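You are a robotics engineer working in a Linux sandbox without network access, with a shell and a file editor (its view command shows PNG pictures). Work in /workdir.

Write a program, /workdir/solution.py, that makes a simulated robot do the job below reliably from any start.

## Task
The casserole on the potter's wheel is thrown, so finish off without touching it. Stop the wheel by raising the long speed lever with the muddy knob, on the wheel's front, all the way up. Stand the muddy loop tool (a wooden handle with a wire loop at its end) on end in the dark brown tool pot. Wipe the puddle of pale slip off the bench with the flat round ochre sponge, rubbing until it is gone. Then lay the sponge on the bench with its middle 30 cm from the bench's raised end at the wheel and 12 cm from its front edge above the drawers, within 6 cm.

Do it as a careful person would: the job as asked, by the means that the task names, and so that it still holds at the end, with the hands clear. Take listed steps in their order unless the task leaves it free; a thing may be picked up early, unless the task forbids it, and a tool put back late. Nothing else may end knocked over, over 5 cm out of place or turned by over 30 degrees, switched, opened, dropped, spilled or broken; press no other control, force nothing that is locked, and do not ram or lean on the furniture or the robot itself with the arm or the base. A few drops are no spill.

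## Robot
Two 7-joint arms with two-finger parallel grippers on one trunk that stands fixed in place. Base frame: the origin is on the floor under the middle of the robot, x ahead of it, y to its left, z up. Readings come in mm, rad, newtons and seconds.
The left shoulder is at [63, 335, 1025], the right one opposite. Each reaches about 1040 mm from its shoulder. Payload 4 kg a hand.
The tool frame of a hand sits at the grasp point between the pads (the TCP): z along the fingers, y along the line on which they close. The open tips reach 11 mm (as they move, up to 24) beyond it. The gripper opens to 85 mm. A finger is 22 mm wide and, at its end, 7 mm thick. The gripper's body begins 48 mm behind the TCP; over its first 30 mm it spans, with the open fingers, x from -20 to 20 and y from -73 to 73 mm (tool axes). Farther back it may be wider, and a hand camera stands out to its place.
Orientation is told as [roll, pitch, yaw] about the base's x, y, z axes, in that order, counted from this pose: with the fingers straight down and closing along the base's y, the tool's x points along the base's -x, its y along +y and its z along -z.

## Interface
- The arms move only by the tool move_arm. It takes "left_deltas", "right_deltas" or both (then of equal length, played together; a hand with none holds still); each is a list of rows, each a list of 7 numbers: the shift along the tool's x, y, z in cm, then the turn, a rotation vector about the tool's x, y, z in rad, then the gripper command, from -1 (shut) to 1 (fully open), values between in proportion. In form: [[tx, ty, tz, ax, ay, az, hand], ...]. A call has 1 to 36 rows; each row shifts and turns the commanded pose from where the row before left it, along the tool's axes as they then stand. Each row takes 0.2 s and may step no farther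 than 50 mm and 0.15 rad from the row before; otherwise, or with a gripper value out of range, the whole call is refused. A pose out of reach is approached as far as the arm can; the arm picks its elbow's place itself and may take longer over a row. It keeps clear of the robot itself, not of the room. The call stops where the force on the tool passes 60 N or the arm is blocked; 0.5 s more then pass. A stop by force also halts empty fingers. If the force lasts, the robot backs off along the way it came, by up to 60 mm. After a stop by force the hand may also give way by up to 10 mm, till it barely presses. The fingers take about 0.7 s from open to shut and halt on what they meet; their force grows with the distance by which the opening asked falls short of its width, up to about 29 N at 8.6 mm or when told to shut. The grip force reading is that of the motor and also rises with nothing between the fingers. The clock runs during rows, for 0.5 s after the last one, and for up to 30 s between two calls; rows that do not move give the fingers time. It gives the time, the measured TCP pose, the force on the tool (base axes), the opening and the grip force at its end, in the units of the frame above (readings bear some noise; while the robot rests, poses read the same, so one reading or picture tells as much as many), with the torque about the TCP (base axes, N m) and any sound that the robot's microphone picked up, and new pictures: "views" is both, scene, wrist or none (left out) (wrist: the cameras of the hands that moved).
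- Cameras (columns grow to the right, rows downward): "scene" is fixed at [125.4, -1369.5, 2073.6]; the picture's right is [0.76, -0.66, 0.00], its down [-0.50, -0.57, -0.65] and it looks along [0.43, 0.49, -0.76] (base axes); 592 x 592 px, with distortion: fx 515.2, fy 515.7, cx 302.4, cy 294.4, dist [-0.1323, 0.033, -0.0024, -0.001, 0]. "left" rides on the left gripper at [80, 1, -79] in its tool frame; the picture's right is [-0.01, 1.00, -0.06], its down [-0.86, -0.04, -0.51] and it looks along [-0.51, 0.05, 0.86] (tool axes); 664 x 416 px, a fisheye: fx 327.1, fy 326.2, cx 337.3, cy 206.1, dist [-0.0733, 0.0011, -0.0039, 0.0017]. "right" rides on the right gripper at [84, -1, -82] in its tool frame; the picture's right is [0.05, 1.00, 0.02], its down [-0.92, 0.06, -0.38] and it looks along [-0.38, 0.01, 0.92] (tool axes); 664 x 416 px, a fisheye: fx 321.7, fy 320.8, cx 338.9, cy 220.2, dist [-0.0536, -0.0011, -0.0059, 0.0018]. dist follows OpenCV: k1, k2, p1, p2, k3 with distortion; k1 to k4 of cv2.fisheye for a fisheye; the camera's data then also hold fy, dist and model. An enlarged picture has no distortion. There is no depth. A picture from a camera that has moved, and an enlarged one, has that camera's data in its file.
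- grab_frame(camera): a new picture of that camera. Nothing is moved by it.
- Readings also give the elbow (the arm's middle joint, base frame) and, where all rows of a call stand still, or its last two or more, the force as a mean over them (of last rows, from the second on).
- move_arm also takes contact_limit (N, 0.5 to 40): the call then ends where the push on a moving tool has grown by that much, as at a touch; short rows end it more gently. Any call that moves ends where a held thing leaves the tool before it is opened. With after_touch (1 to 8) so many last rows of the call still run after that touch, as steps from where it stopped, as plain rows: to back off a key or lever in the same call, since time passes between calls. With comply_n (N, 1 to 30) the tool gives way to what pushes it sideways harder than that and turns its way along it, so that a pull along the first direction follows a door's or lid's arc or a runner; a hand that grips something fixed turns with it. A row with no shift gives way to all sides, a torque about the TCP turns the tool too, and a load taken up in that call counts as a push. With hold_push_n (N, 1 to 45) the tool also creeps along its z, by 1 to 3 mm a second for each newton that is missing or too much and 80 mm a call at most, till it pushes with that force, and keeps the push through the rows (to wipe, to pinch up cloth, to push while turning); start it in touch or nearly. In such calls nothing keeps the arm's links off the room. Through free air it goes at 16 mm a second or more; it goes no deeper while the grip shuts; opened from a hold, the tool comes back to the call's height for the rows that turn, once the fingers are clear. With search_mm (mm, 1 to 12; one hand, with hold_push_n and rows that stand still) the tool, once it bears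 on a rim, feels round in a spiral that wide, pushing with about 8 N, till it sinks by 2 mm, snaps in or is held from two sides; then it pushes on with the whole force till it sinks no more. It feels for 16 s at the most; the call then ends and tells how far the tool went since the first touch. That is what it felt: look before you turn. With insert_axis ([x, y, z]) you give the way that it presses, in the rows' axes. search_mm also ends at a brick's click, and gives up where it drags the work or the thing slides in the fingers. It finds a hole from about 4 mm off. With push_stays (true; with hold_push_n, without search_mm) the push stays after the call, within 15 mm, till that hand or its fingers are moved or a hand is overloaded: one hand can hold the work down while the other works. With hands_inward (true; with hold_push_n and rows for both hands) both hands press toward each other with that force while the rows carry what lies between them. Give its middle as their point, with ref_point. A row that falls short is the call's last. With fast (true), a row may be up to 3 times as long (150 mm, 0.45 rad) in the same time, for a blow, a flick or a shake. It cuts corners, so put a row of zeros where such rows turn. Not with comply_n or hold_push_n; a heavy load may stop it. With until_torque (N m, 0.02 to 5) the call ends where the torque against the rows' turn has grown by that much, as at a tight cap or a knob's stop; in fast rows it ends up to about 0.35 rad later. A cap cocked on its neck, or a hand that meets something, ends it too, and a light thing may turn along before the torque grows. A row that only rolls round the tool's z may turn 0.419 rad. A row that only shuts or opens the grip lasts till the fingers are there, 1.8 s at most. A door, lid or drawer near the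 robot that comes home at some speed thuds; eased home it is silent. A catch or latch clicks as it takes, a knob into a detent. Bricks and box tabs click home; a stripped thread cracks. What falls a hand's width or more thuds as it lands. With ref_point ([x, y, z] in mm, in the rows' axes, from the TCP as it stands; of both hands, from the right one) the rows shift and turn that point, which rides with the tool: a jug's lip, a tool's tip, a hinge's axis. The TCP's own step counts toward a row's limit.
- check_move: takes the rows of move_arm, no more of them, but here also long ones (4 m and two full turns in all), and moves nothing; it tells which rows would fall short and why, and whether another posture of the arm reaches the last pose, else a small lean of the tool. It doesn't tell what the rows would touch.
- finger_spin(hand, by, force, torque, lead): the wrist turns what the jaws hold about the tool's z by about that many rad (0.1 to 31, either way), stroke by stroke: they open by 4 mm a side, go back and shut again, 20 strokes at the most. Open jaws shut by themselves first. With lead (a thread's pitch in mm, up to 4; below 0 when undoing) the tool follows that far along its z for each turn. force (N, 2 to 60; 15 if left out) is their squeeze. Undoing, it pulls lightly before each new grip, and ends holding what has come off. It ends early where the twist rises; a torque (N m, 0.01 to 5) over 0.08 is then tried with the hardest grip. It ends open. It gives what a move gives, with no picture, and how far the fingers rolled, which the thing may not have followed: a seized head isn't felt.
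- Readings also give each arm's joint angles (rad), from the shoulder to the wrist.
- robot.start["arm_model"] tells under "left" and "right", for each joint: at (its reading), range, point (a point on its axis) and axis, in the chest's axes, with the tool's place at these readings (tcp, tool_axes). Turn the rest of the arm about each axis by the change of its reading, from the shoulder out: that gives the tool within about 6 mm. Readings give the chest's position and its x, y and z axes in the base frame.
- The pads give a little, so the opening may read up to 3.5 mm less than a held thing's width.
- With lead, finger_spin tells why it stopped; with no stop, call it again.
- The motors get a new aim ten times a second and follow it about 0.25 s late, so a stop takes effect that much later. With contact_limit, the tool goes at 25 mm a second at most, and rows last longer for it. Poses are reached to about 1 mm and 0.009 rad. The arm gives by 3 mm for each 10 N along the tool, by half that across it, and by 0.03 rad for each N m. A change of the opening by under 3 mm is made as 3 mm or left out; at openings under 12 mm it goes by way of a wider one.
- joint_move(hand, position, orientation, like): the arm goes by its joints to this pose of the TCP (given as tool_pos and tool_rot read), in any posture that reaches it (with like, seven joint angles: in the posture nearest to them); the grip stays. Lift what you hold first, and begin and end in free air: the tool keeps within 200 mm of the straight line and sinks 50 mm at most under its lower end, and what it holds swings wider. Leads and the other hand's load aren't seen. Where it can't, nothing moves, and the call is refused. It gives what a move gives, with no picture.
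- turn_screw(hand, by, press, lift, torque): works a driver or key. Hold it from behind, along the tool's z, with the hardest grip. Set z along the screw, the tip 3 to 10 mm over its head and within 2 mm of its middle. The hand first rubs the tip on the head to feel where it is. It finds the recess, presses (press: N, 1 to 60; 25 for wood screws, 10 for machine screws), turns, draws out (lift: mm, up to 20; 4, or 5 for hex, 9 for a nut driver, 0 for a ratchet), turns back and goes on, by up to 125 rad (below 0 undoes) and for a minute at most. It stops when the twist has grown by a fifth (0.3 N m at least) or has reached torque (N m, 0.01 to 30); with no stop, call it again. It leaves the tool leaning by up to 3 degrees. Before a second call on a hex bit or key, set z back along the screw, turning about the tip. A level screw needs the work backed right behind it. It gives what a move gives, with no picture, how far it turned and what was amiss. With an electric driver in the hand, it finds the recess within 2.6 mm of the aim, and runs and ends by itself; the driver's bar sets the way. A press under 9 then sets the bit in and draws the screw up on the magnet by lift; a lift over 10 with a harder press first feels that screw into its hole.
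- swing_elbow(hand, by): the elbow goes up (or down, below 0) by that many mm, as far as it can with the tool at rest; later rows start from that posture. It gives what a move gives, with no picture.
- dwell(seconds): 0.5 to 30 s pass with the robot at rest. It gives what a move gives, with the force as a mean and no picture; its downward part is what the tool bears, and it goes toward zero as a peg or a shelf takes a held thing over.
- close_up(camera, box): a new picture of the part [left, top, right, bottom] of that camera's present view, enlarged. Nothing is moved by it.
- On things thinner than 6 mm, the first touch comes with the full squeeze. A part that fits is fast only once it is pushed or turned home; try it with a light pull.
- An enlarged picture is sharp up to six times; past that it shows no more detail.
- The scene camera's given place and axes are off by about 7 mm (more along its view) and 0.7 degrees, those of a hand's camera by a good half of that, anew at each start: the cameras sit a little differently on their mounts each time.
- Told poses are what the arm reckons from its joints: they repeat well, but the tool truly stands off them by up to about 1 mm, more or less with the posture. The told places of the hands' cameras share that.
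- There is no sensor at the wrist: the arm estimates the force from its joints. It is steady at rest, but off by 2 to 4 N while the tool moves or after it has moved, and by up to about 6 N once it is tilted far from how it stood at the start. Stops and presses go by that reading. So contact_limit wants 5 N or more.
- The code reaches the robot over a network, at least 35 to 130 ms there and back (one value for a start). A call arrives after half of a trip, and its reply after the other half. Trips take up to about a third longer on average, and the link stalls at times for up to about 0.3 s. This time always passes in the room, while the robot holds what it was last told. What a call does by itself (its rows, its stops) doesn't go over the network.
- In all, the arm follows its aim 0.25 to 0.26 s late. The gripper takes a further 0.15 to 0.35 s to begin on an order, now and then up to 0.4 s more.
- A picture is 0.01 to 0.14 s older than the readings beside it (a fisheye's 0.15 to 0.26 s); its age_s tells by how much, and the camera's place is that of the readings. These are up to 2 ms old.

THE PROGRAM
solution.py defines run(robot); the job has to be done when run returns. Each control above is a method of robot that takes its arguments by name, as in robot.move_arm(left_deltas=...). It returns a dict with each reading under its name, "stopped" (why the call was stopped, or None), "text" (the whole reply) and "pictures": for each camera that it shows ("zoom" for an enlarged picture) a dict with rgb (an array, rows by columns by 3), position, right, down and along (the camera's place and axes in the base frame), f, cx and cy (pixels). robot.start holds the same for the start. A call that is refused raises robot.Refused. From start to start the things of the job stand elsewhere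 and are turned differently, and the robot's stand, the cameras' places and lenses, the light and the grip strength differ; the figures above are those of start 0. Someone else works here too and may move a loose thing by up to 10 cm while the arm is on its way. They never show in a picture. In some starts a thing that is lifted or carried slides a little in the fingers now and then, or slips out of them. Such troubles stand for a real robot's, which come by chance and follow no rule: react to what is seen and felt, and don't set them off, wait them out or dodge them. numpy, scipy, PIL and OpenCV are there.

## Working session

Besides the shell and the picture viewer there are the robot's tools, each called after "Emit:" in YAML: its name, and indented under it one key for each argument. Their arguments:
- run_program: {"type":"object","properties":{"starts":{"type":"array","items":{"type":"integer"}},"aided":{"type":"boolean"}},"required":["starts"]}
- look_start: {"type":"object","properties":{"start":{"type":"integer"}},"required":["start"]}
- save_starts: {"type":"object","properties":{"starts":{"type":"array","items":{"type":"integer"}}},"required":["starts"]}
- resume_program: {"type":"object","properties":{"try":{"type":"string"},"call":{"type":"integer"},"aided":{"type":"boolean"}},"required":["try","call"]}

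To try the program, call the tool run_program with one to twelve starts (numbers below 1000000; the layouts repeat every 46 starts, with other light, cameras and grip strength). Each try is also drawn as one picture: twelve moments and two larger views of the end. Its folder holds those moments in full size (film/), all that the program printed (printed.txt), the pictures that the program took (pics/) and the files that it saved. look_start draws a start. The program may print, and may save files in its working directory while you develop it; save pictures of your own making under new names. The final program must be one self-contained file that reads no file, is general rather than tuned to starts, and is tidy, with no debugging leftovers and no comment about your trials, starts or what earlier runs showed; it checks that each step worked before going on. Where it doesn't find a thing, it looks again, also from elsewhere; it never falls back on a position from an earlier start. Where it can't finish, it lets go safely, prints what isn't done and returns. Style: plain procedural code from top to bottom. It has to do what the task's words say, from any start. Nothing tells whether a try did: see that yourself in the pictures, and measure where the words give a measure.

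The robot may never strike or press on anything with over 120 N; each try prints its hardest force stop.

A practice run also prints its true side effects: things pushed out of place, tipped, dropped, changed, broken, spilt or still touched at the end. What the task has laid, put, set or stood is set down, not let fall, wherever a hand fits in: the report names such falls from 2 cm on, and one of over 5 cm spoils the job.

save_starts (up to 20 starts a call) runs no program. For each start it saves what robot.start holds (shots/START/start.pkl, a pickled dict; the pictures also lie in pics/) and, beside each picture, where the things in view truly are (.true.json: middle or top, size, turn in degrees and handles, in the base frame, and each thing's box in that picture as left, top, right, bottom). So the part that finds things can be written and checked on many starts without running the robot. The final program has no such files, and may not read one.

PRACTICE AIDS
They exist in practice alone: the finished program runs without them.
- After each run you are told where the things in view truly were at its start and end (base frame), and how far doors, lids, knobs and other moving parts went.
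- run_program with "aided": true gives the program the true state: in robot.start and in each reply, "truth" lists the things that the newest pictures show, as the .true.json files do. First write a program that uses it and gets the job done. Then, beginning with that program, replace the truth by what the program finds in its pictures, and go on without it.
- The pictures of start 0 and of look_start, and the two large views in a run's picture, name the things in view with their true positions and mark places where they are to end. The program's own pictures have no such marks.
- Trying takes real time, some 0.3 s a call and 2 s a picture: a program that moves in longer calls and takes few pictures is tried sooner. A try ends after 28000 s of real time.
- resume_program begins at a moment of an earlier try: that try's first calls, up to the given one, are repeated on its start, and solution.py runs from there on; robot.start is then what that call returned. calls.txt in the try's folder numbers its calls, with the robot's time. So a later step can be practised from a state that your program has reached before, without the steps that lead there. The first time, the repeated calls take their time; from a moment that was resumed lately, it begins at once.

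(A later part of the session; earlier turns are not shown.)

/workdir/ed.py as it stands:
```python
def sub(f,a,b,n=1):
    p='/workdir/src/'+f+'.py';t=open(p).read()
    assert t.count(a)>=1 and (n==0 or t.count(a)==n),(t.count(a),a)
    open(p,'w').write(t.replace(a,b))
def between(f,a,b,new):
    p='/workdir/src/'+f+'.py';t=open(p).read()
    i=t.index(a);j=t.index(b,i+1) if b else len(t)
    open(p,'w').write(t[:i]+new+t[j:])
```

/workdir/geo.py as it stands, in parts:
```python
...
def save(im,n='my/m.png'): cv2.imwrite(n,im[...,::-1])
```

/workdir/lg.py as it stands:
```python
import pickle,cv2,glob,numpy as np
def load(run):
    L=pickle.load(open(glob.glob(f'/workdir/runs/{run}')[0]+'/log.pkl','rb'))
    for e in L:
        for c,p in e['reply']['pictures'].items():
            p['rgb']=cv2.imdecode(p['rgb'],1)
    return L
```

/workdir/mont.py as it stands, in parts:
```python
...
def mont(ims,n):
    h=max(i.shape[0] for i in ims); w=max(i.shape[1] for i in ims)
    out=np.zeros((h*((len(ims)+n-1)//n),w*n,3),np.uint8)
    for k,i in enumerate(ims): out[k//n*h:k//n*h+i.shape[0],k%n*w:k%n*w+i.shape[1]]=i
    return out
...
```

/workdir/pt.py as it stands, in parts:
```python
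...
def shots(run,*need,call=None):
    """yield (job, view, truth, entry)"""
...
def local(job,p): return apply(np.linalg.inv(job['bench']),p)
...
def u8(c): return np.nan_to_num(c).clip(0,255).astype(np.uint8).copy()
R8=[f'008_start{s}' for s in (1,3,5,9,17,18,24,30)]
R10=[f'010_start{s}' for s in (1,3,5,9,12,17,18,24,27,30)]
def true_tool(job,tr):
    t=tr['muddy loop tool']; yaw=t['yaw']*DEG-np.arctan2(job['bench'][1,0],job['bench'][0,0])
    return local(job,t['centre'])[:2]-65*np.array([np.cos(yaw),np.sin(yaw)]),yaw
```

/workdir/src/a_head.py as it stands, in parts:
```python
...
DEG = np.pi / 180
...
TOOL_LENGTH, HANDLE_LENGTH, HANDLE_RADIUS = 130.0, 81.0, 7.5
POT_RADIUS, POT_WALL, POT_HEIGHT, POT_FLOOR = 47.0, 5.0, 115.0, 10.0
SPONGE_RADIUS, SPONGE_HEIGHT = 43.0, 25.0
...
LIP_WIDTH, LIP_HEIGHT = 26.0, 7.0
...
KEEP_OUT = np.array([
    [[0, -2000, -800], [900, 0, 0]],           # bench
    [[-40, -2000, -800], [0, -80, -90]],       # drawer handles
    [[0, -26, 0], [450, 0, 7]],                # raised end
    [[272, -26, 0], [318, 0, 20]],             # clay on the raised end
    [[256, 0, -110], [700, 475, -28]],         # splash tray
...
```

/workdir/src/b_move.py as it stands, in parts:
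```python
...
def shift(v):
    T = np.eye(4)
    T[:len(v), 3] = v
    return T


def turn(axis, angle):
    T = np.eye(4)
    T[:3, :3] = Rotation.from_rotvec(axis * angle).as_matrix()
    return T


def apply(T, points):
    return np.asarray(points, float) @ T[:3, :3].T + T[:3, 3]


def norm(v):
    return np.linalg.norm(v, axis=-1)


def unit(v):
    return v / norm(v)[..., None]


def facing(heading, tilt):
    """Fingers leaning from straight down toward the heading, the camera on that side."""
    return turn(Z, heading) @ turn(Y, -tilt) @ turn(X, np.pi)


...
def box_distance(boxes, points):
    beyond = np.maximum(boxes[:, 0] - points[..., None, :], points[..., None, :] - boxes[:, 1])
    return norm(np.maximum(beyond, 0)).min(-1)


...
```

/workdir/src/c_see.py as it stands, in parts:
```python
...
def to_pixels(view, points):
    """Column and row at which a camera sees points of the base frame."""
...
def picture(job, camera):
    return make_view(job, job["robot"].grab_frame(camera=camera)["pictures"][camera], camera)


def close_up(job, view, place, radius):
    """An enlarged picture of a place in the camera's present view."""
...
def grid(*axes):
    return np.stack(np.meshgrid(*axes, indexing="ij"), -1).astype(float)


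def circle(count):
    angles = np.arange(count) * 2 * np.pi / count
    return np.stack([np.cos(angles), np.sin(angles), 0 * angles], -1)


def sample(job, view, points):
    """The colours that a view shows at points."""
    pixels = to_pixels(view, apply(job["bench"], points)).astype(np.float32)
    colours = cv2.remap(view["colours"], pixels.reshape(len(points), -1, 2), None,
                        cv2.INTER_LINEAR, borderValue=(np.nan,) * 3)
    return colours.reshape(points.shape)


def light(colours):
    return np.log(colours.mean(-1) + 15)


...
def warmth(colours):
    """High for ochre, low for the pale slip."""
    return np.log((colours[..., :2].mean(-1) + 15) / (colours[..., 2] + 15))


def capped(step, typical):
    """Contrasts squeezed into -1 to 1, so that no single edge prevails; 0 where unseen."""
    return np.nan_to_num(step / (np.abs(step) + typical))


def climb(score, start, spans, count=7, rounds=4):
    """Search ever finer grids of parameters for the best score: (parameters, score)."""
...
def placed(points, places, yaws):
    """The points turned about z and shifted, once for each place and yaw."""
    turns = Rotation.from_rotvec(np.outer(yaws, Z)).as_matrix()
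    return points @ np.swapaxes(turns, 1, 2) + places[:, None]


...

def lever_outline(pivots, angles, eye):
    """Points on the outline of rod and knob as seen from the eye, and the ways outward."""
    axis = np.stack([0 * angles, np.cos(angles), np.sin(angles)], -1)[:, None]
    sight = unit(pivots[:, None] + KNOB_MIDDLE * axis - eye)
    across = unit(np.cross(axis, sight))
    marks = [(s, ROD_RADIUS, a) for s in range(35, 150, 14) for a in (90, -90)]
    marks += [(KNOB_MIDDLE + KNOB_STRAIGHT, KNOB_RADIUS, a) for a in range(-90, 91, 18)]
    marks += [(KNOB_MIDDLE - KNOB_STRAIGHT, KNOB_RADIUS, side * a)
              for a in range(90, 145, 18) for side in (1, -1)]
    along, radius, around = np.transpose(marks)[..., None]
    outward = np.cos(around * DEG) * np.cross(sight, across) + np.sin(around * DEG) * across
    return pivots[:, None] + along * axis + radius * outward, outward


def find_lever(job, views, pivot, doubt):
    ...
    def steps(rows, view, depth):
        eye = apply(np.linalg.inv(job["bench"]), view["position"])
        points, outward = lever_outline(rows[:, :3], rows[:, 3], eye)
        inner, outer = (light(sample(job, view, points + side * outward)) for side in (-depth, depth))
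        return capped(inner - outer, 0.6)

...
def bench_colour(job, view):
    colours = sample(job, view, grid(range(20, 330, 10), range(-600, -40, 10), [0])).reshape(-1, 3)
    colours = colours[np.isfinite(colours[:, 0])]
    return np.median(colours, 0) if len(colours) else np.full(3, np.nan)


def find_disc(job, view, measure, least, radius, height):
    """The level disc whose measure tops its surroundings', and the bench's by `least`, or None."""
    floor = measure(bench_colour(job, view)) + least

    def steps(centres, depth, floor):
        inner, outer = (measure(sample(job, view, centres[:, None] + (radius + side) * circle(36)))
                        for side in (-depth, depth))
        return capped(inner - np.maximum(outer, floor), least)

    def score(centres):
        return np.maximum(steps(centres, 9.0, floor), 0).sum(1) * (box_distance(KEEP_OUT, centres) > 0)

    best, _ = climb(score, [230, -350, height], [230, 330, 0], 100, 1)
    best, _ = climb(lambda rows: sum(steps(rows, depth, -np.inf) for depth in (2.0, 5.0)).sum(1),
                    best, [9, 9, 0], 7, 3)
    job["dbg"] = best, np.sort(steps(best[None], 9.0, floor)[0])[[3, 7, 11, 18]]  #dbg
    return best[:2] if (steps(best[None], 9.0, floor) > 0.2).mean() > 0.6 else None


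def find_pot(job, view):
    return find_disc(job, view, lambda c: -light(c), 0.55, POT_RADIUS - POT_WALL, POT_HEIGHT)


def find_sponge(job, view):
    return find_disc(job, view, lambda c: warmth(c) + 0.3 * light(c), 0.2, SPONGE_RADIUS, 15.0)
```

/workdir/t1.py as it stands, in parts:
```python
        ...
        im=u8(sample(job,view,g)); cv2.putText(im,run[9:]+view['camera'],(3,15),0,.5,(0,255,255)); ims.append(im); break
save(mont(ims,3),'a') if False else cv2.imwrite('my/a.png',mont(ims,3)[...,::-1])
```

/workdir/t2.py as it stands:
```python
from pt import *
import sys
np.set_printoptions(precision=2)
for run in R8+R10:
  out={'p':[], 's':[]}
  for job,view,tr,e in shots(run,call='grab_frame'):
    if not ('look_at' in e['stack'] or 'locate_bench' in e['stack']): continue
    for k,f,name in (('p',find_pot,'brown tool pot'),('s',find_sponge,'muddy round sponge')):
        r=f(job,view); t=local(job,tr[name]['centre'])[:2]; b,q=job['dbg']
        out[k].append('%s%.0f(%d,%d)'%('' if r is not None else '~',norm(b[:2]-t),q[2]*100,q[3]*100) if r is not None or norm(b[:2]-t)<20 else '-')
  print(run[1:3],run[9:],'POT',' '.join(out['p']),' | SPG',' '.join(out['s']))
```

```bash
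cd /workdir && cat > t3.py <<'E'
from pt import *
ims=[]
for run in R8+R10[:1]:
  for job,view,tr,e in shots(run,call='grab_frame'):
    if not ('look_at' in e['stack'] or 'locate_bench' in e['stack']): continue
    r=find_pot(job,view); t=local(job,tr['brown tool pot']['centre'])[:2]
    if r is not None and norm(r-t)>15:
        im=u8(view['colours'])
        for c,col in ((r,(0,0,255)),(t,(0,255,0))):
            for p in to_pixels(view,apply(job['bench'],[*c,115]+42*circle(24))): cv2.circle(im,tuple(int(v) for v in p),1,col,-1)
        cv2.putText(im,run,(3,15),0,.5,(0,255,255)); ims.append(cv2.resize(im,None,fx=.65,fy=.65,interpolation=cv2.INTER_AREA))
save(mont(ims,3),'my/a.png')
E
python t3.py
```

```text
(no output)
```

View /workdir/my/a.png

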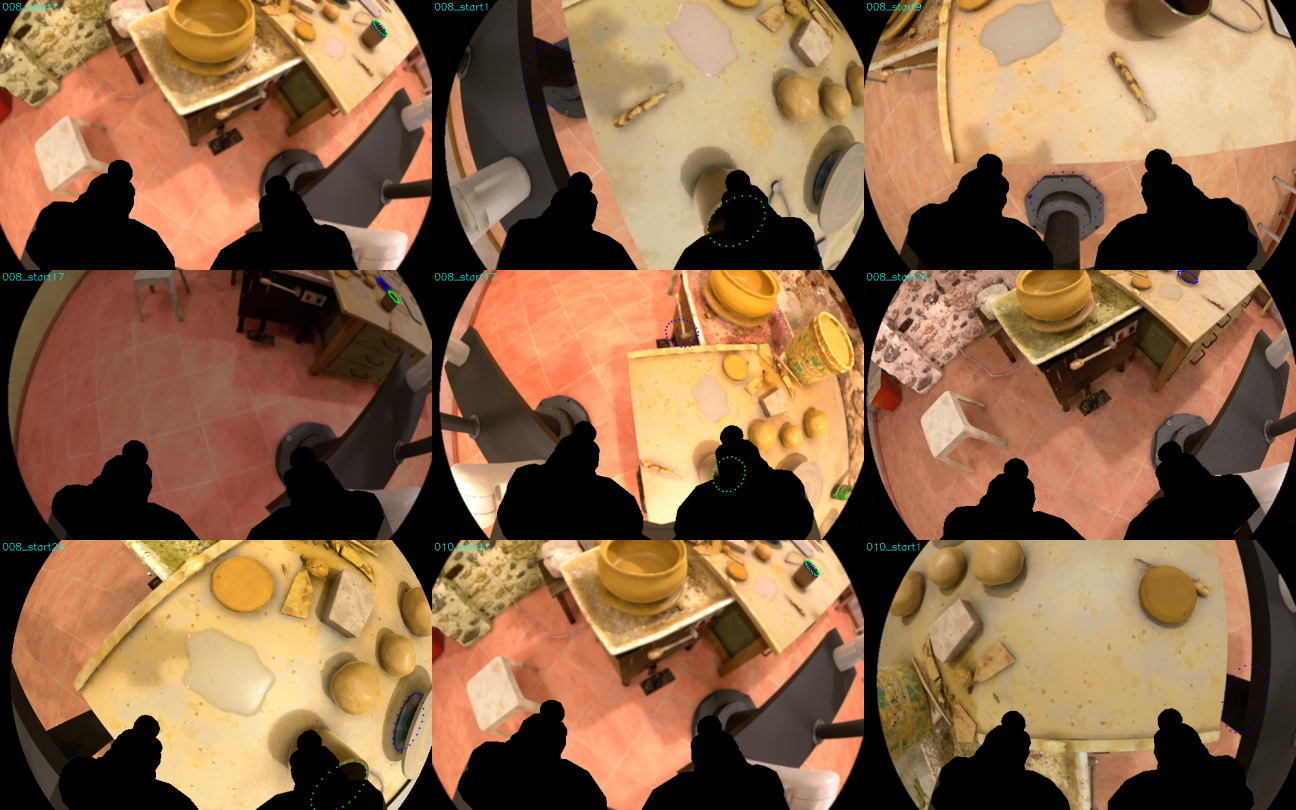

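```bash
cd /workdir && cat > t3.py <<'E'
from pt import *
ims=[]
for run in R8[:4]:
  L=[(job,view,tr,e) for job,view,tr,e in shots(run,'stand_tool','!look_at',call='grab_frame')]
  for job,view,tr,e in L[2:4]+L[5:7]:
        t=local(job,tr['brown tool pot']['centre'])[:2]
        im=view['rgb'].copy(); m=np.isnan(view['colours'][...,0]).astype(np.uint8)
        cv2.drawContours(im,cv2.findContours(m,0,1)[0],-1,(0,200,255),1)
        for p in to_pixels(view,apply(job['bench'],[*t,115]+42*circle(24))): cv2.circle(im,tuple(int(v) for v in p),2,(0,255,0),-1)
        ims.append(cv2.resize(im[:,80:580],None,fx=.65,fy=.65,interpolation=cv2.INTER_AREA))
save(mont(ims,4),'my/a.png')
E
python t3.py
```

```text
(no output)
```

View /workdir/my/a.png

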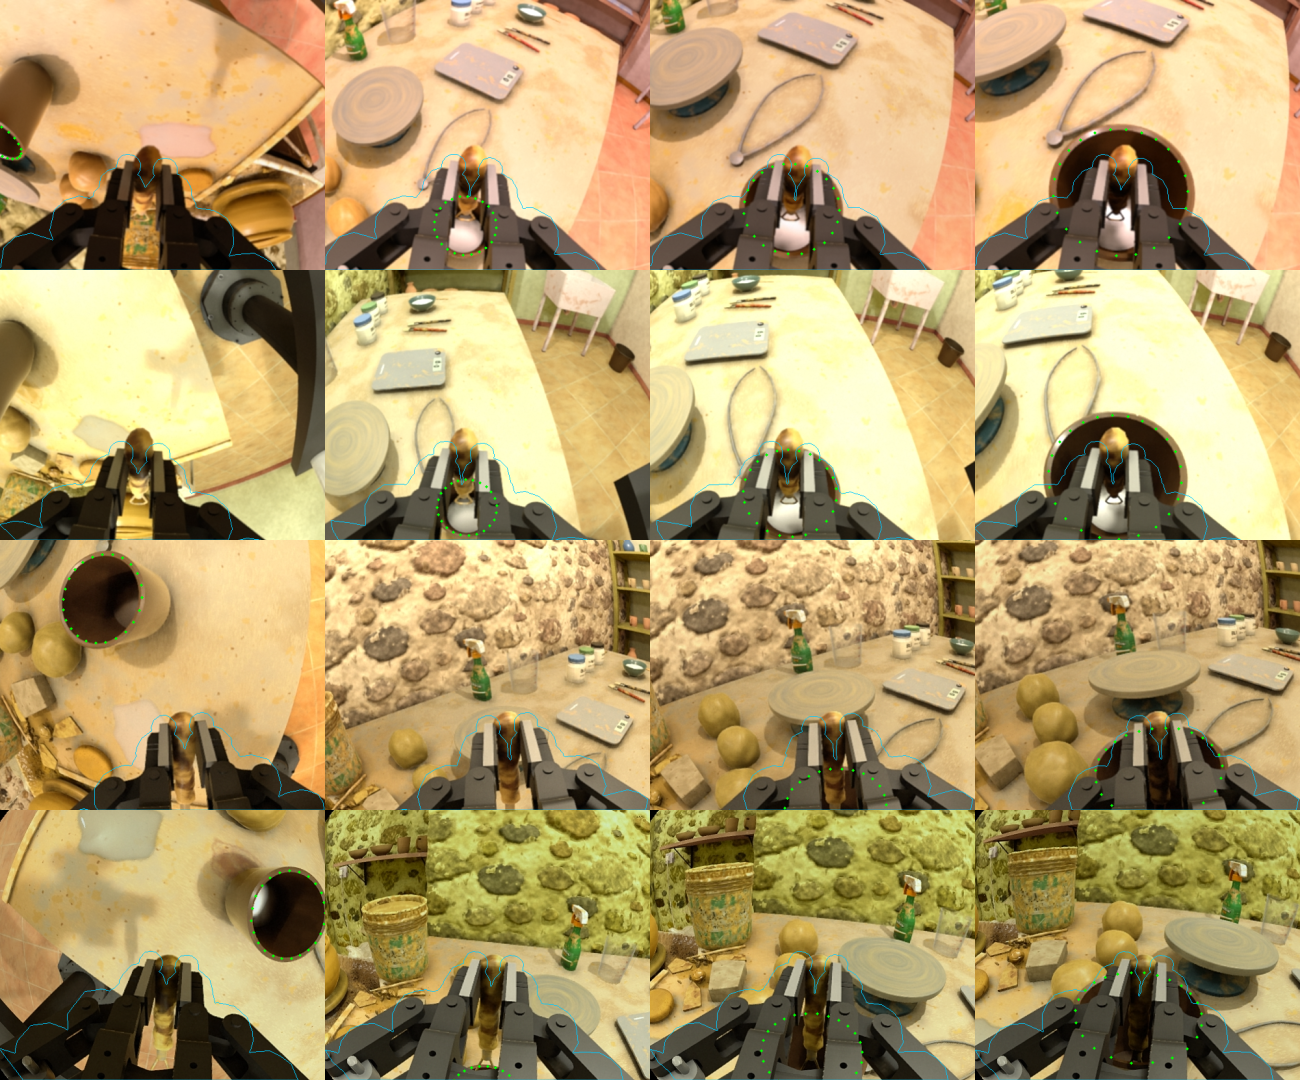

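```bash
cd /workdir && python - <<'E'
from ed import *
sub('c_see','''def light(colours):''','''def eye(job, view):
    return apply(np.linalg.inv(job["bench"]), view["position"])


def on_bench(job, view, points):
    """The same, but blank where the points are not seen against the bench's top."""
    camera = eye(job, view)
    behind = camera + (points - camera) * camera[2] / (camera[2] - points[..., 2:])
    inside = (behind[..., :1] > 3) & (behind[..., 1:2] < -LIP_WIDTH)
    return np.where(inside, sample(job, view, points), np.nan)


def light(colours):''')
sub('c_see','''        eye = apply(np.linalg.inv(job["bench"]), view["position"])
        points, outward = lever_outline(rows[:, :3], rows[:, 3], eye)
''','''        points, outward = lever_outline(rows[:, :3], rows[:, 3], eye(job, view))
''')
sub('c_see','def lever_outline(pivots, angles, eye):','def lever_outline(pivots, angles, camera):')
sub('c_see','as seen from the eye','as a camera there sees it')
sub('c_see','KNOB_MIDDLE * axis - eye)','KNOB_MIDDLE * axis - camera)')
between('c_see','def find_disc',None,'''def find_disc(job, view, measure, least, radius, height):
    """The level disc whose measure tops its surroundings', and the bench's by `least`, or None."""
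    floor = measure(bench_colour(job, view)) + least

    def rings(centres, side):
        return centres[:, None] + (radius + side) * circle(36)

    def steps(centres):
        outer = np.maximum(measure(sample(job, view, rings(centres, 9))), floor)
        steps = capped(measure(on_bench(job, view, rings(centres, -9))) - outer, least)
        return np.maximum(steps, 0) * (box_distance(KEEP_OUT, centres * [1, 1, 0] + 15 * Z) > 0)[:, None]

    def edge(centres):
        return sum(capped(measure(sample(job, view, rings(centres, -depth)))
                          - measure(sample(job, view, rings(centres, depth))), least)
                   for depth in (2, 5)).sum(1)

    best, _ = climb(lambda rows: steps(rows).sum(1), [230, -350, height], [230, 330, 0], 100, 1)
    best, _ = climb(edge, best, [9, 9, 0], 7, 3)
    job["dbg"] = best, np.sort(steps(best[None])[0])[[3, 7, 11, 18]]  #dbg
    steep = unit(eye(job, view) - best)[2] > 0.6
    return best[:2] if steep and (steps(best[None]) > 0.25).mean() > 0.6 else None


def find_pot(job, view):
    return find_disc(job, view, lambda c: warmth(c) - light(c), 0.7, POT_RADIUS - POT_WALL, POT_HEIGHT)


def find_sponge(job, view):
    return find_disc(job, view, lambda c: warmth(c) + 0.3 * light(c), 0.2, SPONGE_RADIUS, 15.0)


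# ---------------------------------------------------------------- finding the loop tool

def handle_steps(job, view, rows):
    """How much browner than both its sides a handle at x, y, yaw is, all along it."""
    points = grid(np.linspace(-34, 34, 11), [-11.5, -4.5, 0, 4.5, 11.5], [HANDLE_RADIUS])
    colours = on_bench(job, view, placed(points.reshape(-1, 3), rows * [1, 1, 0], rows[:, 2]))
    brown = brownness(colours).reshape(len(rows), -1, 5)
    inside = np.minimum(brown[..., 1:3].mean(-1), brown[..., 2:4].mean(-1))
    return capped(inside - np.fmax(brown[..., 0], brown[..., 4]), 0.4)


def fit_handle(job, view, guess):
    """The handle's x, y and yaw near a guess, from its sides and ends."""
    half = HANDLE_LENGTH / 2
    sides = [([s, HANDLE_RADIUS, 0], Y) for s in np.linspace(-32, 32, 9)]
    ends = [([half, y, 0], X) for y in np.linspace(-4, 4, 5)]
    points, outward = (np.vstack([part, -part]) for part in np.swapaxes(sides + ends, 0, 1))

    def score(rows):
        def brown(side):
            outline = points + side * outward + HANDLE_RADIUS * Z
            return brownness(sample(job, view, placed(outline, rows * [1, 1, 0], rows[:, 2])))
        return (sum(capped(brown(-depth) - brown(depth), 0.4) for depth in (2, 4)).sum(1)
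                + 4 * handle_steps(job, view, rows).sum(1))

    return climb(score, guess, [12, 12, 8 * DEG], 11, 3)[0]


def find_handle(job, view):
    """The middle and yaw of the handle, where it lies on the bench, or None."""
    cells = grid(range(-10, 400, 3), range(-700, -30, 3), [HANDLE_RADIUS])[:, :, 0]
    brown = np.nan_to_num(brownness(on_bench(job, view, cells)) - brownness(bench_colour(job, view)))
    narrow = ndimage.white_tophat(ndimage.uniform_filter(brown, 3), 11)
    places = cells.reshape(-1, 3)[np.argsort(-narrow, axis=None)[:900]] * [1, 1, 0]
    rows = np.vstack([places + yaw * Z for yaw in np.arange(0, 180, 6) * DEG])
    best = fit_handle(job, view, rows[np.argmax(handle_steps(job, view, rows).sum(1))])
    job["dbg"] = best, handle_steps(job, view, best[None]).mean()  #dbg
    return best if handle_steps(job, view, best[None]).mean() > 0.3 else None
''')
sub('c_see','def capped(','''def brownness(colours):
    return warmth(colours) - KK * light(colours)


KK=0.5
def capped(''')
E
python t2.py | cut -c1-150; cat > t4.py <<'E'
from pt import *
import pt,sys
for kk in (0.25,.6,1):
 pt.KK=kk; print(kk)
 for run in R8:
  out=[]
  for job,view,tr,e in shots(run):
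    if e['call'] not in ('grab_frame','close_up'): continue
    if not ('stand_tool' in e['stack'] or 'locate_bench' in e['stack'] or 'look_at' in e['stack']): continue
    lying=local(job,tr['muddy loop tool']['centre'])[2]<12
    if not lying and 'look_at' not in e['stack']: continue
    find_handle(job,view); b,s=job['dbg']; butt,yaw=true_tool(job,tr)
    d=apply(turn(Z,-yaw),[*(b[:2]-butt),0])-[40.5,0,0]; da=((b[2]-yaw)/DEG+90)%180-90
    out.append(('%d:%.0f,%.1f,%.0f'%(s*100,d[0],d[1],da) if norm(d)<25 else '%d:X'%(s*100)) if lying else '[%d]'%(s*100))
  print(run[9:],' '.join('%-14s'%o if o[0]!='[' else o for o in out))
E
time python t4.py
```

```text
08 1 POT - 5(0,57) - 3(30,67) ~3(59,65) ~3(55,68)  | SPG 14(68,69) 3(61,62) ~9(0,0) - 2(69,70) -
08 3 POT ~9(45,56) 3(59,62) 2(62,64) 3(59,63) ~2(60,66) -  | SPG ~5(36,38) 9(47,48) ~9(0,0) - 1(46,48) -
08 5 POT - - 2(57,59) 1(20,60) 1(60,63) ~3(0,53)  | SPG - 7(63,65) 3(67,67) 5(66,67) 1(65,66) -
08 9 POT - - ~4(0,0) 1(55,65) ~3(55,63) ~4(0,0)  | SPG ~15(0,0) - ~4(0,0) 5(59,61) 5(63,64) -
08 17 POT - - 3(62,64) 5(57,60) ~3(0,0) ~4(0,0)  | SPG ~11(7,48) 6(65,66) ~10(0,0) - 1(63,65) -
08 18 POT - 3(59,62) 3(64,65) 2(54,62) ~5(54,62) ~2(0,0)  | SPG - - ~6(0,0) 6(63,64) 2(63,64) ~18(1,18)
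08 24 POT - 2(61,65) 2(65,66) 2(66,67) ~1(0,0) ~1(61,64)  | SPG ~1(53,55) 4(67,68) - ~6(0,0) 1(67,68) -
08 30 POT - 6(58,60) 2(66,67) 2(60,63) 2(68,70) 1(68,70)  | SPG - 12(56,61) ~9(0,0) 1(62,63) 3(62,64) -
10 1 POT - 5(0,57) -  | SPG 14(68,69) 3(61,62) 1(56,57)
10 3 POT ~10(49,57) 3(59,62) 2(62,64)  | SPG ~4(37,38) 8(47,48) ~3(0,28)
10 5 POT - - -  | SPG - 9(63,64) 3(63,65)
10 9 POT - - 6(61,63)  | SPG ~15(0,0) - 9(0,56)
10 12 POT - 7(55,56) 2(58,61)  | SPG ~5(0,0) 10(57,60) ~6(0,53)
10 17 POT - - 2(58,61)  | SPG ~12(16,50) 6(65,65) ~3(0,63)
10 18 POT - 3(59,62) 3(61,62)  | SPG - - ~3(0,0)
10 24 POT - 2(61,64) 1(66,68)  | SPG ~2(54,56) 4(66,68) 4(2,64)
10 27 POT - 5(57,59) ~1(60,63)  | SPG - ~6(0,0) 4(49,76)
10 30 POT - 6(58,60) 1(66,67)  | SPG - 11(57,61) ~3(0,0)
0.25
1 38:8,15.5,5    36:0,2.2,0     43:X           49:-1,-0.4,-2  48:7,-1.4,2    57:-10,-0.9,1  [37] [43] [43]
3 42:2,-0.8,4    39:-3,-0.2,0   42:-1,-1.1,-0  51:-2,-0.7,-1  39:0,-0.8,1    40:-2,-0.6,2   [32] [22] [52]
5 5:X            30:3,3.2,-0    37:-2,-1.1,1   44:-0,-0.1,0   39:-1,-1.2,-0  48:X           [28] [20] [19]
9 45:X           39:-5,-3.4,1   49:-3,-2.4,0   49:20,-1.6,0   50:-1,-1.4,-1  49:1,-1.2,-2   [33] [30] [20]
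17 29:5,4.4,0     40:-3,-2.7,1   36:21,-2.6,5   32:X           47:1,-1.2,-1   49:X           45:0,-0.8,-1   0:X            24:X           39:-7,-2.1,1   35:-9,-1.7,2   45:0,-2.6,1    53:X           37:X          
18 30:X           35:-1,-6.4,-4  41:-2,0.4,1    46:-2,0.2,1    38:-1,0.7,1    47:10,-8.5,2   42:-1,1.2,1    33:X           28:X           52:X           17:X           32:X           30:-2,1.9,1    47:X          
24 37:2,-5.4,1    44:-0,0.3,1    49:0,0.2,-0    42:-0,-1.1,-1  49:-3,-0.2,1   49:-20,-3.6,1  [50] [41] [53]
30 31:15,-4.1,-0  35:23,4.8,5    40:0,0.4,0     43:-0,1.3,1    35:1,-1.5,-0   49:X           [26] [32] [32]
0.6
1 44:9,16.3,4    36:-0,2.0,1    44:X           49:-1,-0.4,-2  50:7,-0.9,2    61:-11,-1.1,2  [36] [41] [41]
3 51:18,0.3,5    42:-3,-0.3,0   43:-1,-1.2,-1  53:-2,-0.7,-1  38:1,-0.9,1    49:-6,-1.0,1   [38] [31] [64]
5 6:X            42:3,3.8,0     49:X           43:-0,-0.1,0   36:X           53:X           [40] [25] [28]
9 49:X           40:-6,-3.4,1   49:-4,-2.6,1   54:20,-1.7,1   53:-1,-1.4,-1  59:X           [43] [28] [18]
17 40:X           43:-3,-2.4,2   38:X           41:X           47:1,-1.3,-1   50:X           47:-1,-0.9,0   0:X            26:X           38:-6,-2.0,1   36:-9,-1.6,3   43:1,-2.3,2    66:X           57:X          
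18 40:X           43:-2,-7.5,-3  42:-3,0.2,2    47:-2,0.2,1    44:-4,0.2,1    54:10,-9.9,2   43:-2,1.0,1    41:X           43:X           59:X           29:X           27:X           28:-5,2.0,1    53:X          
24 46:2,-5.0,1    44:-0,0.1,1    46:-0,0.3,-1   46:0,0.5,-1    45:X           61:X           [53] [49] [64]
30 38:14,-4.5,-1  40:X           44:0,0.3,0     48:0,1.0,1     34:1,-1.4,1    66:X           [37] [36] [40]
1
1 50:12,17.0,4   36:-0,1.7,1    46:X           48:-1,-0.3,-2  52:6,-0.6,3    65:-11,-1.1,2  [40] [50] [52]
3 58:18,0.3,4    45:-3,-0.5,-1  43:-1,-1.4,-1  54:-2,-0.7,-1  39:X           54:-9,-1.1,1   [51] [39] [71]
5 8:X            50:3,4.6,0     58:X           40:-2,-0.0,1   42:X           58:X           [49] [36] [37]
9 53:X           44:X           54:-3,-3.4,1   58:20,-1.7,1   54:X           67:X           [50] [36] [21]
17 49:X           44:-3,-2.4,2   47:X           48:X           38:X           50:X           49:-2,-1.2,0   0:X            29:X           40:-7,-2.1,4   34:X           42:-3,-2.0,4   74:X           65:X          
18 49:X           51:5,-9.0,-1   45:X           48:-2,0.2,1    49:-11,-0.1,1  58:2,-10.2,2   53:X           46:X           51:X           64:X           40:X           35:X           24:-6,1.8,1    59:X          
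24 54:2,-4.7,2    42:-1,-0.1,1   54:X           50:-6,1.2,2    55:X           71:X           [57] [55] [71]
30 44:X           46:X           51:X           52:1,0.7,-1    35:X           75:X           [45] [43] [46]
real	1m21.679s
user	1m14.358s
sys	0m8.878s
```

```bash
cd /workdir && sed -i 's/best)\[2\] > 0.6/best)[2] > 0.45/' src/c_see.py && cat > t5.py <<'E'
from pt import *
import pt,sys
pt.KK=.4; ims=[]
for run in R8:
  for job,view,tr,e in shots(run):
    if e['call'] not in ('grab_frame','close_up'): continue
    if not ('stand_tool' in e['stack'] or 'look_at' in e['stack']): continue
    lying=local(job,tr['muddy loop tool']['centre'])[2]<12
    if not lying and 'look_at' not in e['stack']: continue
    find_handle(job,view); b,s=job['dbg']; butt,yaw=true_tool(job,tr)
    d=apply(turn(Z,-yaw),[*(b[:2]-butt),0])-[40.5,0,0]
    g=grid(np.arange(-40,40),np.arange(-105,105),[7.5])[:,:,0][...,[1,0,2]]
    im=u8(sample(job,view,apply(shift(b[:2])@turn(Z,b[2]),g)))
    for x in (65,145): cv2.line(im,(x,18),(x,26),(0,0,255))
    cv2.putText(im,'%s %d %s'%(run[9:],s*100,'%.0f'%norm(d) if lying else 'no'),(2,12),0,.4,(0,0,255)); ims.append((norm(d)>25 or not lying,im))
save(mont([i for _,i in sorted(ims,key=lambda a:a[0])],6),'my/a.png')
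E
time python t5.py
```

```text
real	0m23.793s
user	0m21.444s
sys	0m2.772s
```

View /workdir/my/a.png

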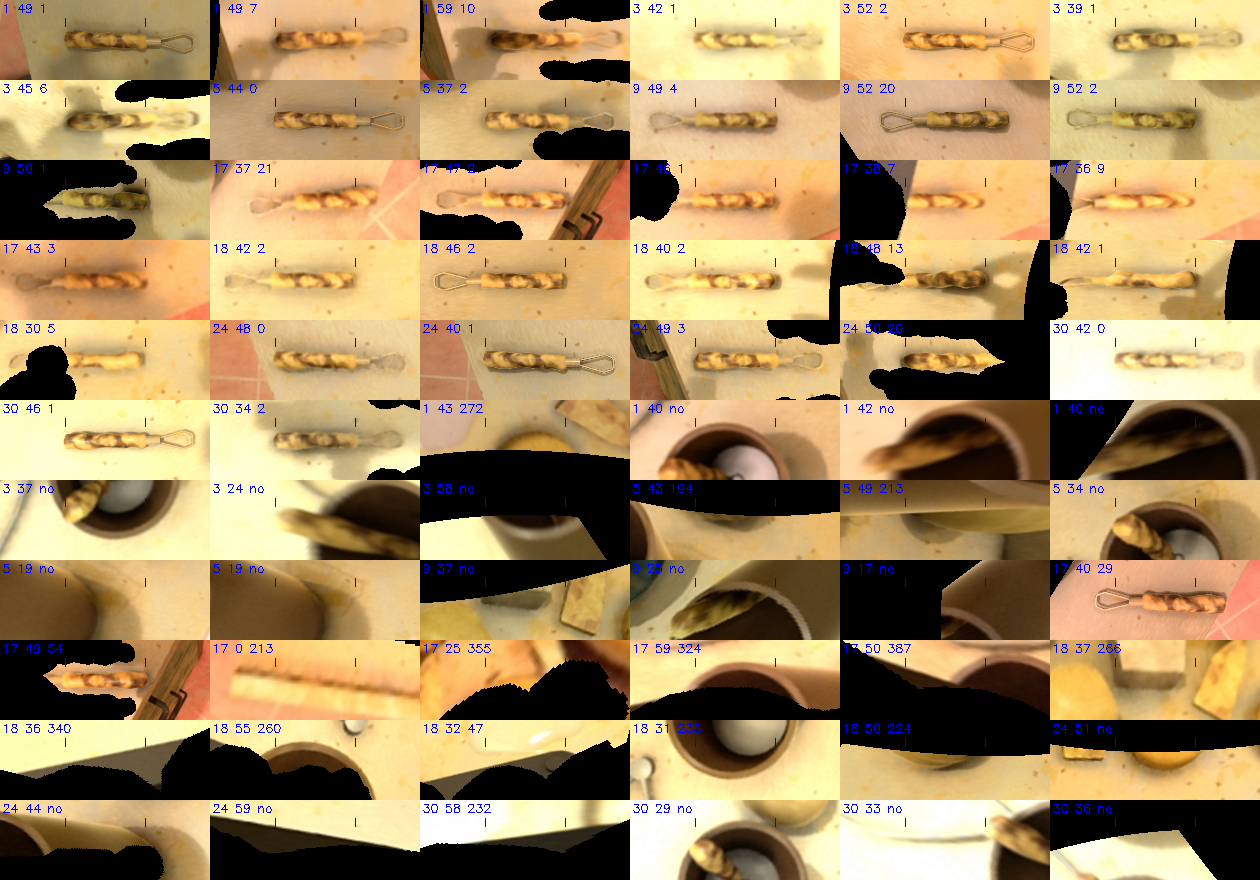

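```bash
cd /workdir && python - <<'E'
from ed import *
between('c_see','def handle_steps',None,'''def handle_score(job, view, lines):
    """How well lines (x, y, yaw) match a mottled brown bar with bare bench on both sides."""
    points = grid(np.linspace(-33, 33, 12), [-12, -4.5, 0, 4.5, 12], [HANDLE_RADIUS])
    colours = on_bench(job, view, placed(points.reshape(-1, 3), lines * [1, 1, 0], lines[:, 2]))
    colours = colours.reshape(len(lines), -1, 5, 3)
    brown, bench = brownness(colours), brownness(bench_colour(job, view))
    inside = np.minimum(brown[..., 1:3].mean(-1), brown[..., 2:4].mean(-1))
    beside = np.maximum(brown[..., 0], brown[..., 4])
    mottle = np.abs(np.diff(light(colours), axis=1)) @ [-1, 0.5, 1, 0.5, -1]
    bar = capped(inside - beside - 2 * np.maximum(0, beside - bench - 0.35), 0.3).mean(1)
    mottle = capped(mottle, 0.15).mean(1)
    return 0.4 * bar + 0.6 * np.minimum(bar, mottle)


def side_score(job, view, lines):
    """How well the handle's two sides lie along lines (x, y, yaw)."""
    def brown(side):
        points = grid(range(-32, 33, 4), np.array([-1, 1]) * (HANDLE_RADIUS + side), [HANDLE_RADIUS])
        return brownness(on_bench(job, view, placed(points.reshape(-1, 3), lines * [1, 1, 0], lines[:, 2])))

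    return sum(capped(brown(-depth) - brown(depth), 0.4) for depth in (2, 4)).sum(1)


def tool_ends(job, view, middle, yaw):
    """Slide the tool, loop first, along a line: (score, place of its butt, yaw)."""
    along = np.arange(-90, 140)
    strip = grid(along, np.arange(-13, 13.1, 0.5), [HANDLE_RADIUS])[:, :, 0]
    strip = on_bench(job, view, apply(shift(middle) @ turn(Z, yaw), strip))
    halves = np.array([strip[:, 26:], strip[:, 26::-1]])
    thick = (brownness(halves[:, :, 7:13]).mean(2) - brownness(halves[:, :, 22:]).mean(2)).min(0)
    lined = np.abs(np.diff(light(halves), axis=2)).sum(2).min(0)
    job.setdefault("prof", []).append((thick, lined))  #dbg
    scores = np.correlate(capped(lined - 0.16, 0.1), np.ones(int(TOOL_LENGTH)))
    scores += np.correlate(capped(thick - 0.12, 0.1), np.ones(int(HANDLE_LENGTH)))[:len(scores)]
    return scores.max(), middle + along[np.argmax(scores)] * toward(yaw), yaw


def find_tool(job, view):
    """The loop tool where it lies on the bench: (place of its butt, yaw toward its loop) or None."""
    cells = grid(range(0, 400, 3), range(-700, -30, 3), [HANDLE_RADIUS])[:, :, 0]
    brown = np.nan_to_num(brownness(on_bench(job, view, cells)), nan=9.0)
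    narrow = ndimage.white_tophat(ndimage.uniform_filter(brown, 3), 9)
    places = cells.reshape(-1, 3)[np.argsort(-narrow, axis=None)[:1000]] * [1, 1, 0]
    lines = np.vstack([places + yaw * Z for yaw in np.arange(0, 180, 6) * DEG])
    line = lines[np.argmax(handle_score(job, view, lines))]
    job["dbg"] = [line, handle_score(job, view, line[None])[0]]  #dbg
    view = close_up(job, view, line * [1, 1, 0], 115)
    line, _ = climb(lambda rows: side_score(job, view, rows), line, [5, 5, 8 * DEG], 7, 3)
    job["dbg"] += [view, line] + sorted(tool_ends(job, view, line[:2], line[2] + flip)[0] for flip in (0, np.pi))  #dbg
    score, butt, yaw = max((tool_ends(job, view, line[:2], line[2] + flip) for flip in (0, np.pi)),
                           key=lambda fit: fit[0])
    return butt, yaw
''')
sub('c_see','KK * light','0.35 * light'); sub('c_see','KK=0.5\n','')
sub('b_move','def facing(','''def toward(heading):
    return np.array([np.cos(heading), np.sin(heading)])


def facing(''')
E
cat > t5.py <<'E'
from pt import *
import pt,sys
pt.close_up=lambda job,view,*a:view; ims=[]
for run in R8:
  out=[]
  for job,view,tr,e in shots(run):
    if e['call'] not in ('grab_frame','close_up'): continue
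    if not ('stand_tool' in e['stack'] or 'look_at' in e['stack'] or 'locate_bench' in e['stack']): continue
    lying=local(job,tr['muddy loop tool']['centre'])[2]<12
    if not lying and 'look_at' not in e['stack']: continue
    b,y=find_tool(job,view); _,s,_,line,s1,s2=job['dbg']; butt,yaw=true_tool(job,tr)
    d=apply(turn(Z,-yaw),[*(b-butt),0]); da=((y-yaw)/DEG+180)%360-180
    g=grid(np.arange(-30,30),np.arange(-40,170),[7.5])[:,:,0][...,[1,0,2]]
    im=u8(sample(job,view,apply(shift(b)@turn(Z,y),g)))
    for x in (40,121,170): cv2.line(im,(x,14),(x,22),(0,0,255))
    cv2.putText(im,'%s %d %d/%d %s'%(run[9:],s*100,s2,s1,'%.0f,%.0f,%.0f'%(*d[:2],da) if lying else 'no'),(2,12),0,.4,(0,0,255)); ims.append((-s,im))
save(mont([i for _,i in sorted(ims,key=lambda a:a[0])],6),'my/a.png')
E
time python t5.py
```

```text
real	0m35.927s
user	0m32.053s
sys	0m4.215s
```

View /workdir/my/a.png

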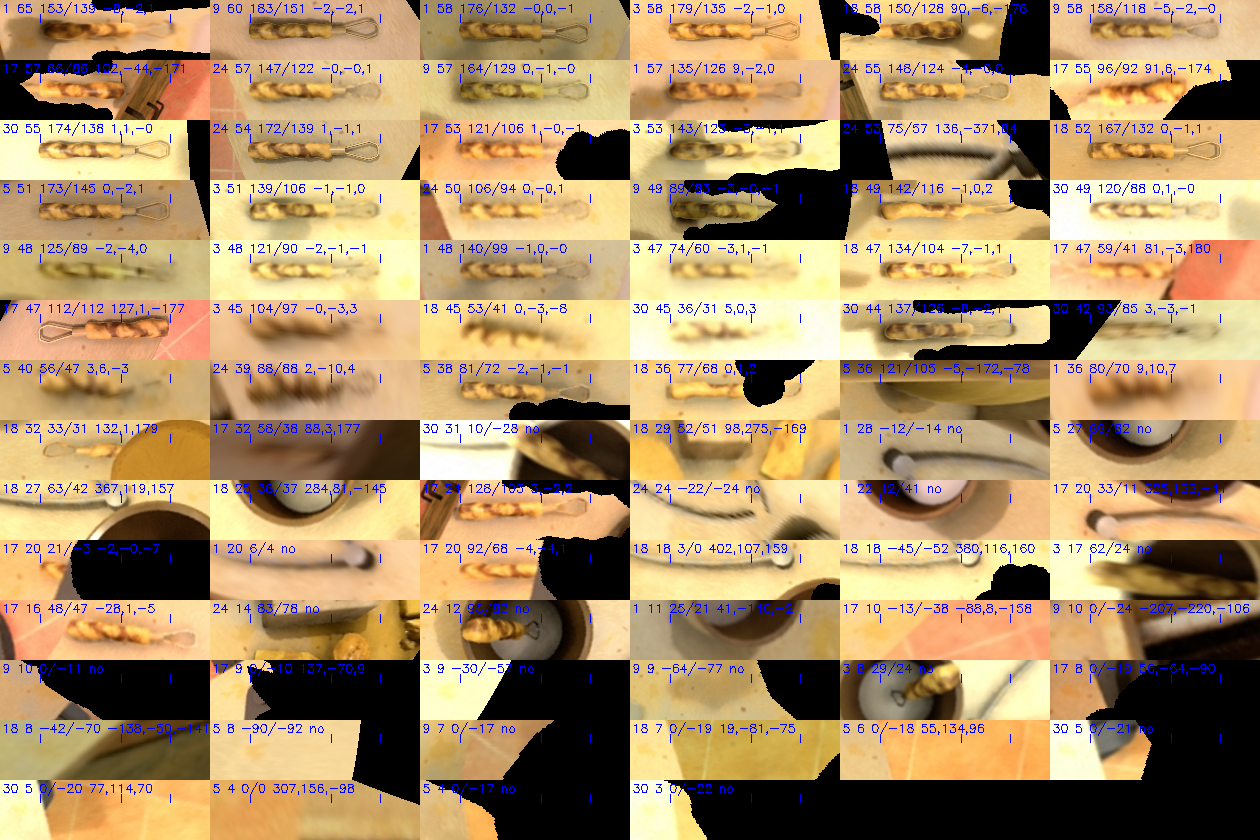

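```bash
cd /workdir && python - <<'E'
from ed import *
between('c_see','def tool_ends','def find_tool','''def tool_ends(job, view, middle, yaw):
    """Slide the tool, loop first, along a line to where it fits: (score, place of its butt, yaw)."""
    along = np.arange(-85, 135)
    strip = grid(along, range(-26, 27), [HANDLE_RADIUS])[:, :, 0]
    strip = on_bench(job, view, apply(shift(middle) @ turn(Z, yaw), strip))
    halves = np.array([strip[:, 26:], strip[:, 26::-1]])
    thick = (brownness(halves[:, :, 4:7]).mean(2) - brownness(halves[:, :, 11:14]).mean(2)).min(0)
    edges = np.abs(np.diff(light(halves), 2, axis=2)) + 0.001
    lined = np.log(edges[..., :11].mean(2).min(0) / np.fmin(*edges[..., 14:].mean(2)))
    scores = np.correlate(capped(lined - 0.6, 0.3), np.ones(int(TOOL_LENGTH)))
    scores += np.correlate(capped(thick - 0.12, 0.1), np.ones(int(HANDLE_LENGTH)))[:len(scores)]
    return scores.max(), middle + along[np.argmax(scores)] * toward(yaw), yaw


''')
between('c_see','    brown = np.nan_to_num(brownness(on_bench(job, view, cells))','    places = cells','''    brown = brownness(on_bench(job, view, cells)) - brownness(bench_colour(job, view))
    brown = ndimage.uniform_filter(np.nan_to_num(brown), 3)
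    narrow = (brown - 1.5 * np.abs(ndimage.grey_opening(brown, 9))) * (box_distance(KEEP_OUT, cells) > 0)
''')
sub('c_see','0.35 * light','0.2 * light')
E
sed -i 's/sorted(ims,key=lambda a:a\[0\])\]/sorted(ims,key=lambda a:a[0])][:66]/' t5.py; time python t5.py
```

```text
real	0m35.692s
user	0m32.606s
sys	0m3.830s
```

View /workdir/my/a.png

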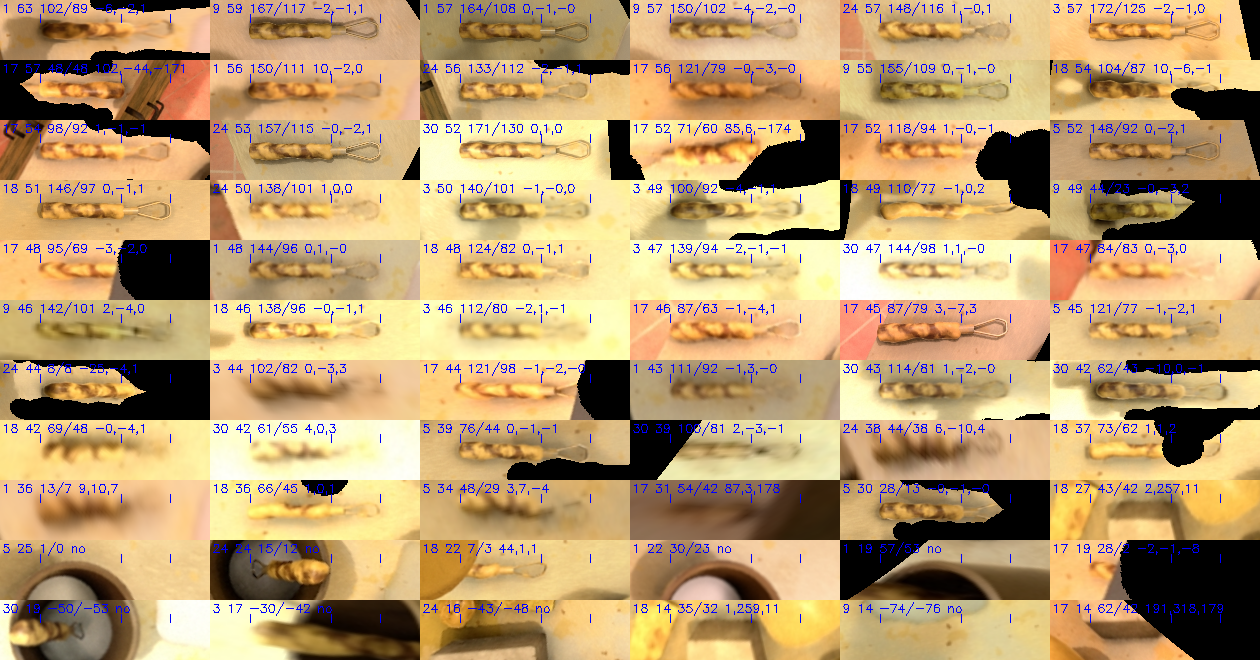

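```bash
cd /workdir && cat > t6.py <<'E'
from pt import *
ims=[]
for run in R8:
  for job,view,tr,e in shots(run,'wipe','look_at',call='grab_frame'):
    g=grid(np.arange(340,100,-1.2),np.arange(-30,-330,-1.4),[1])[:,:,0]
    c=sample(job,view,g); w=warmth(c)-warmth(bench_colour(job,view))
    l=np.log(c+15); gr=np.sqrt(sum(ndimage.gaussian_gradient_magnitude(np.nan_to_num(l[...,k]),1)**2 for k in range(3)))
    ims+=[u8(c),u8(np.dstack([128+w*450]*3)),u8(np.dstack([gr*8000]*3))]; break
save(mont(ims,6),'my/a.png')
E
time python t6.py
```

```text
real	0m1.726s
user	0m1.811s
sys	0m0.101s
```

View /workdir/my/a.png

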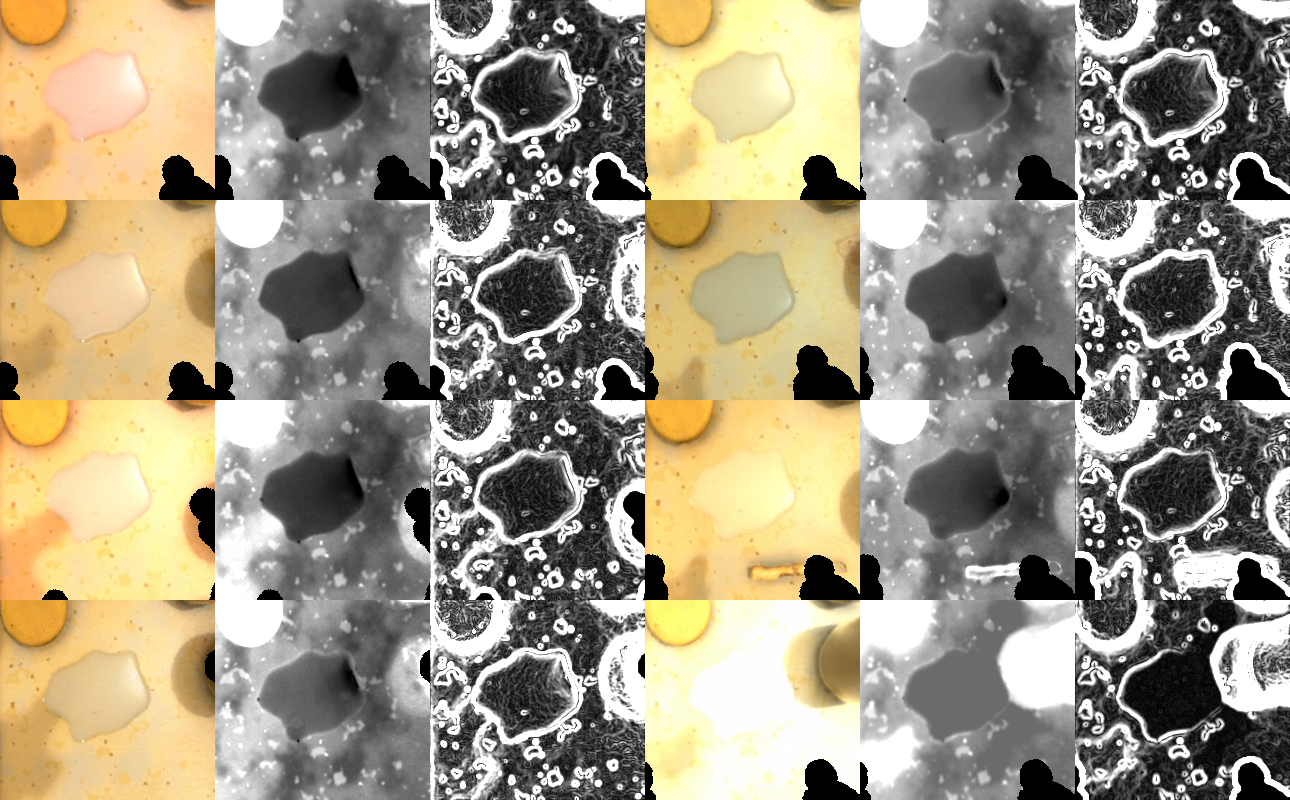

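```bash
cd /workdir && cat > t6.py <<'E'
from pt import *
ims=[]
for run in ['008_start3','008_start5','008_start17','008_start18','008_start24','008_start30','010_start17','010_start30','010_start3','010_start24']:
    job,view,tr,e=list(shots(run,'look_at',call='grab_frame'))[-1]
    g=grid(np.arange(320,130,-1.1),np.arange(-50,-290,-1.12),[1])[:,:,0]
    c=sample(job,view,g); w=warmth(c)-warmth(bench_colour(job,view))
    l=np.log(c+15); gr=np.sqrt(sum(ndimage.gaussian_gradient_magnitude(np.nan_to_num(l[...,k]),1)**2 for k in range(3)))
    ims+=[u8(c),u8(np.dstack([128+w*450]*3)),u8(np.dstack([gr*6000]*3))]
save(mont(ims,6),'my/a.png')
E
time python t6.py
```

```text
real	0m1.642s
user	0m1.746s
sys	0m0.095s
```

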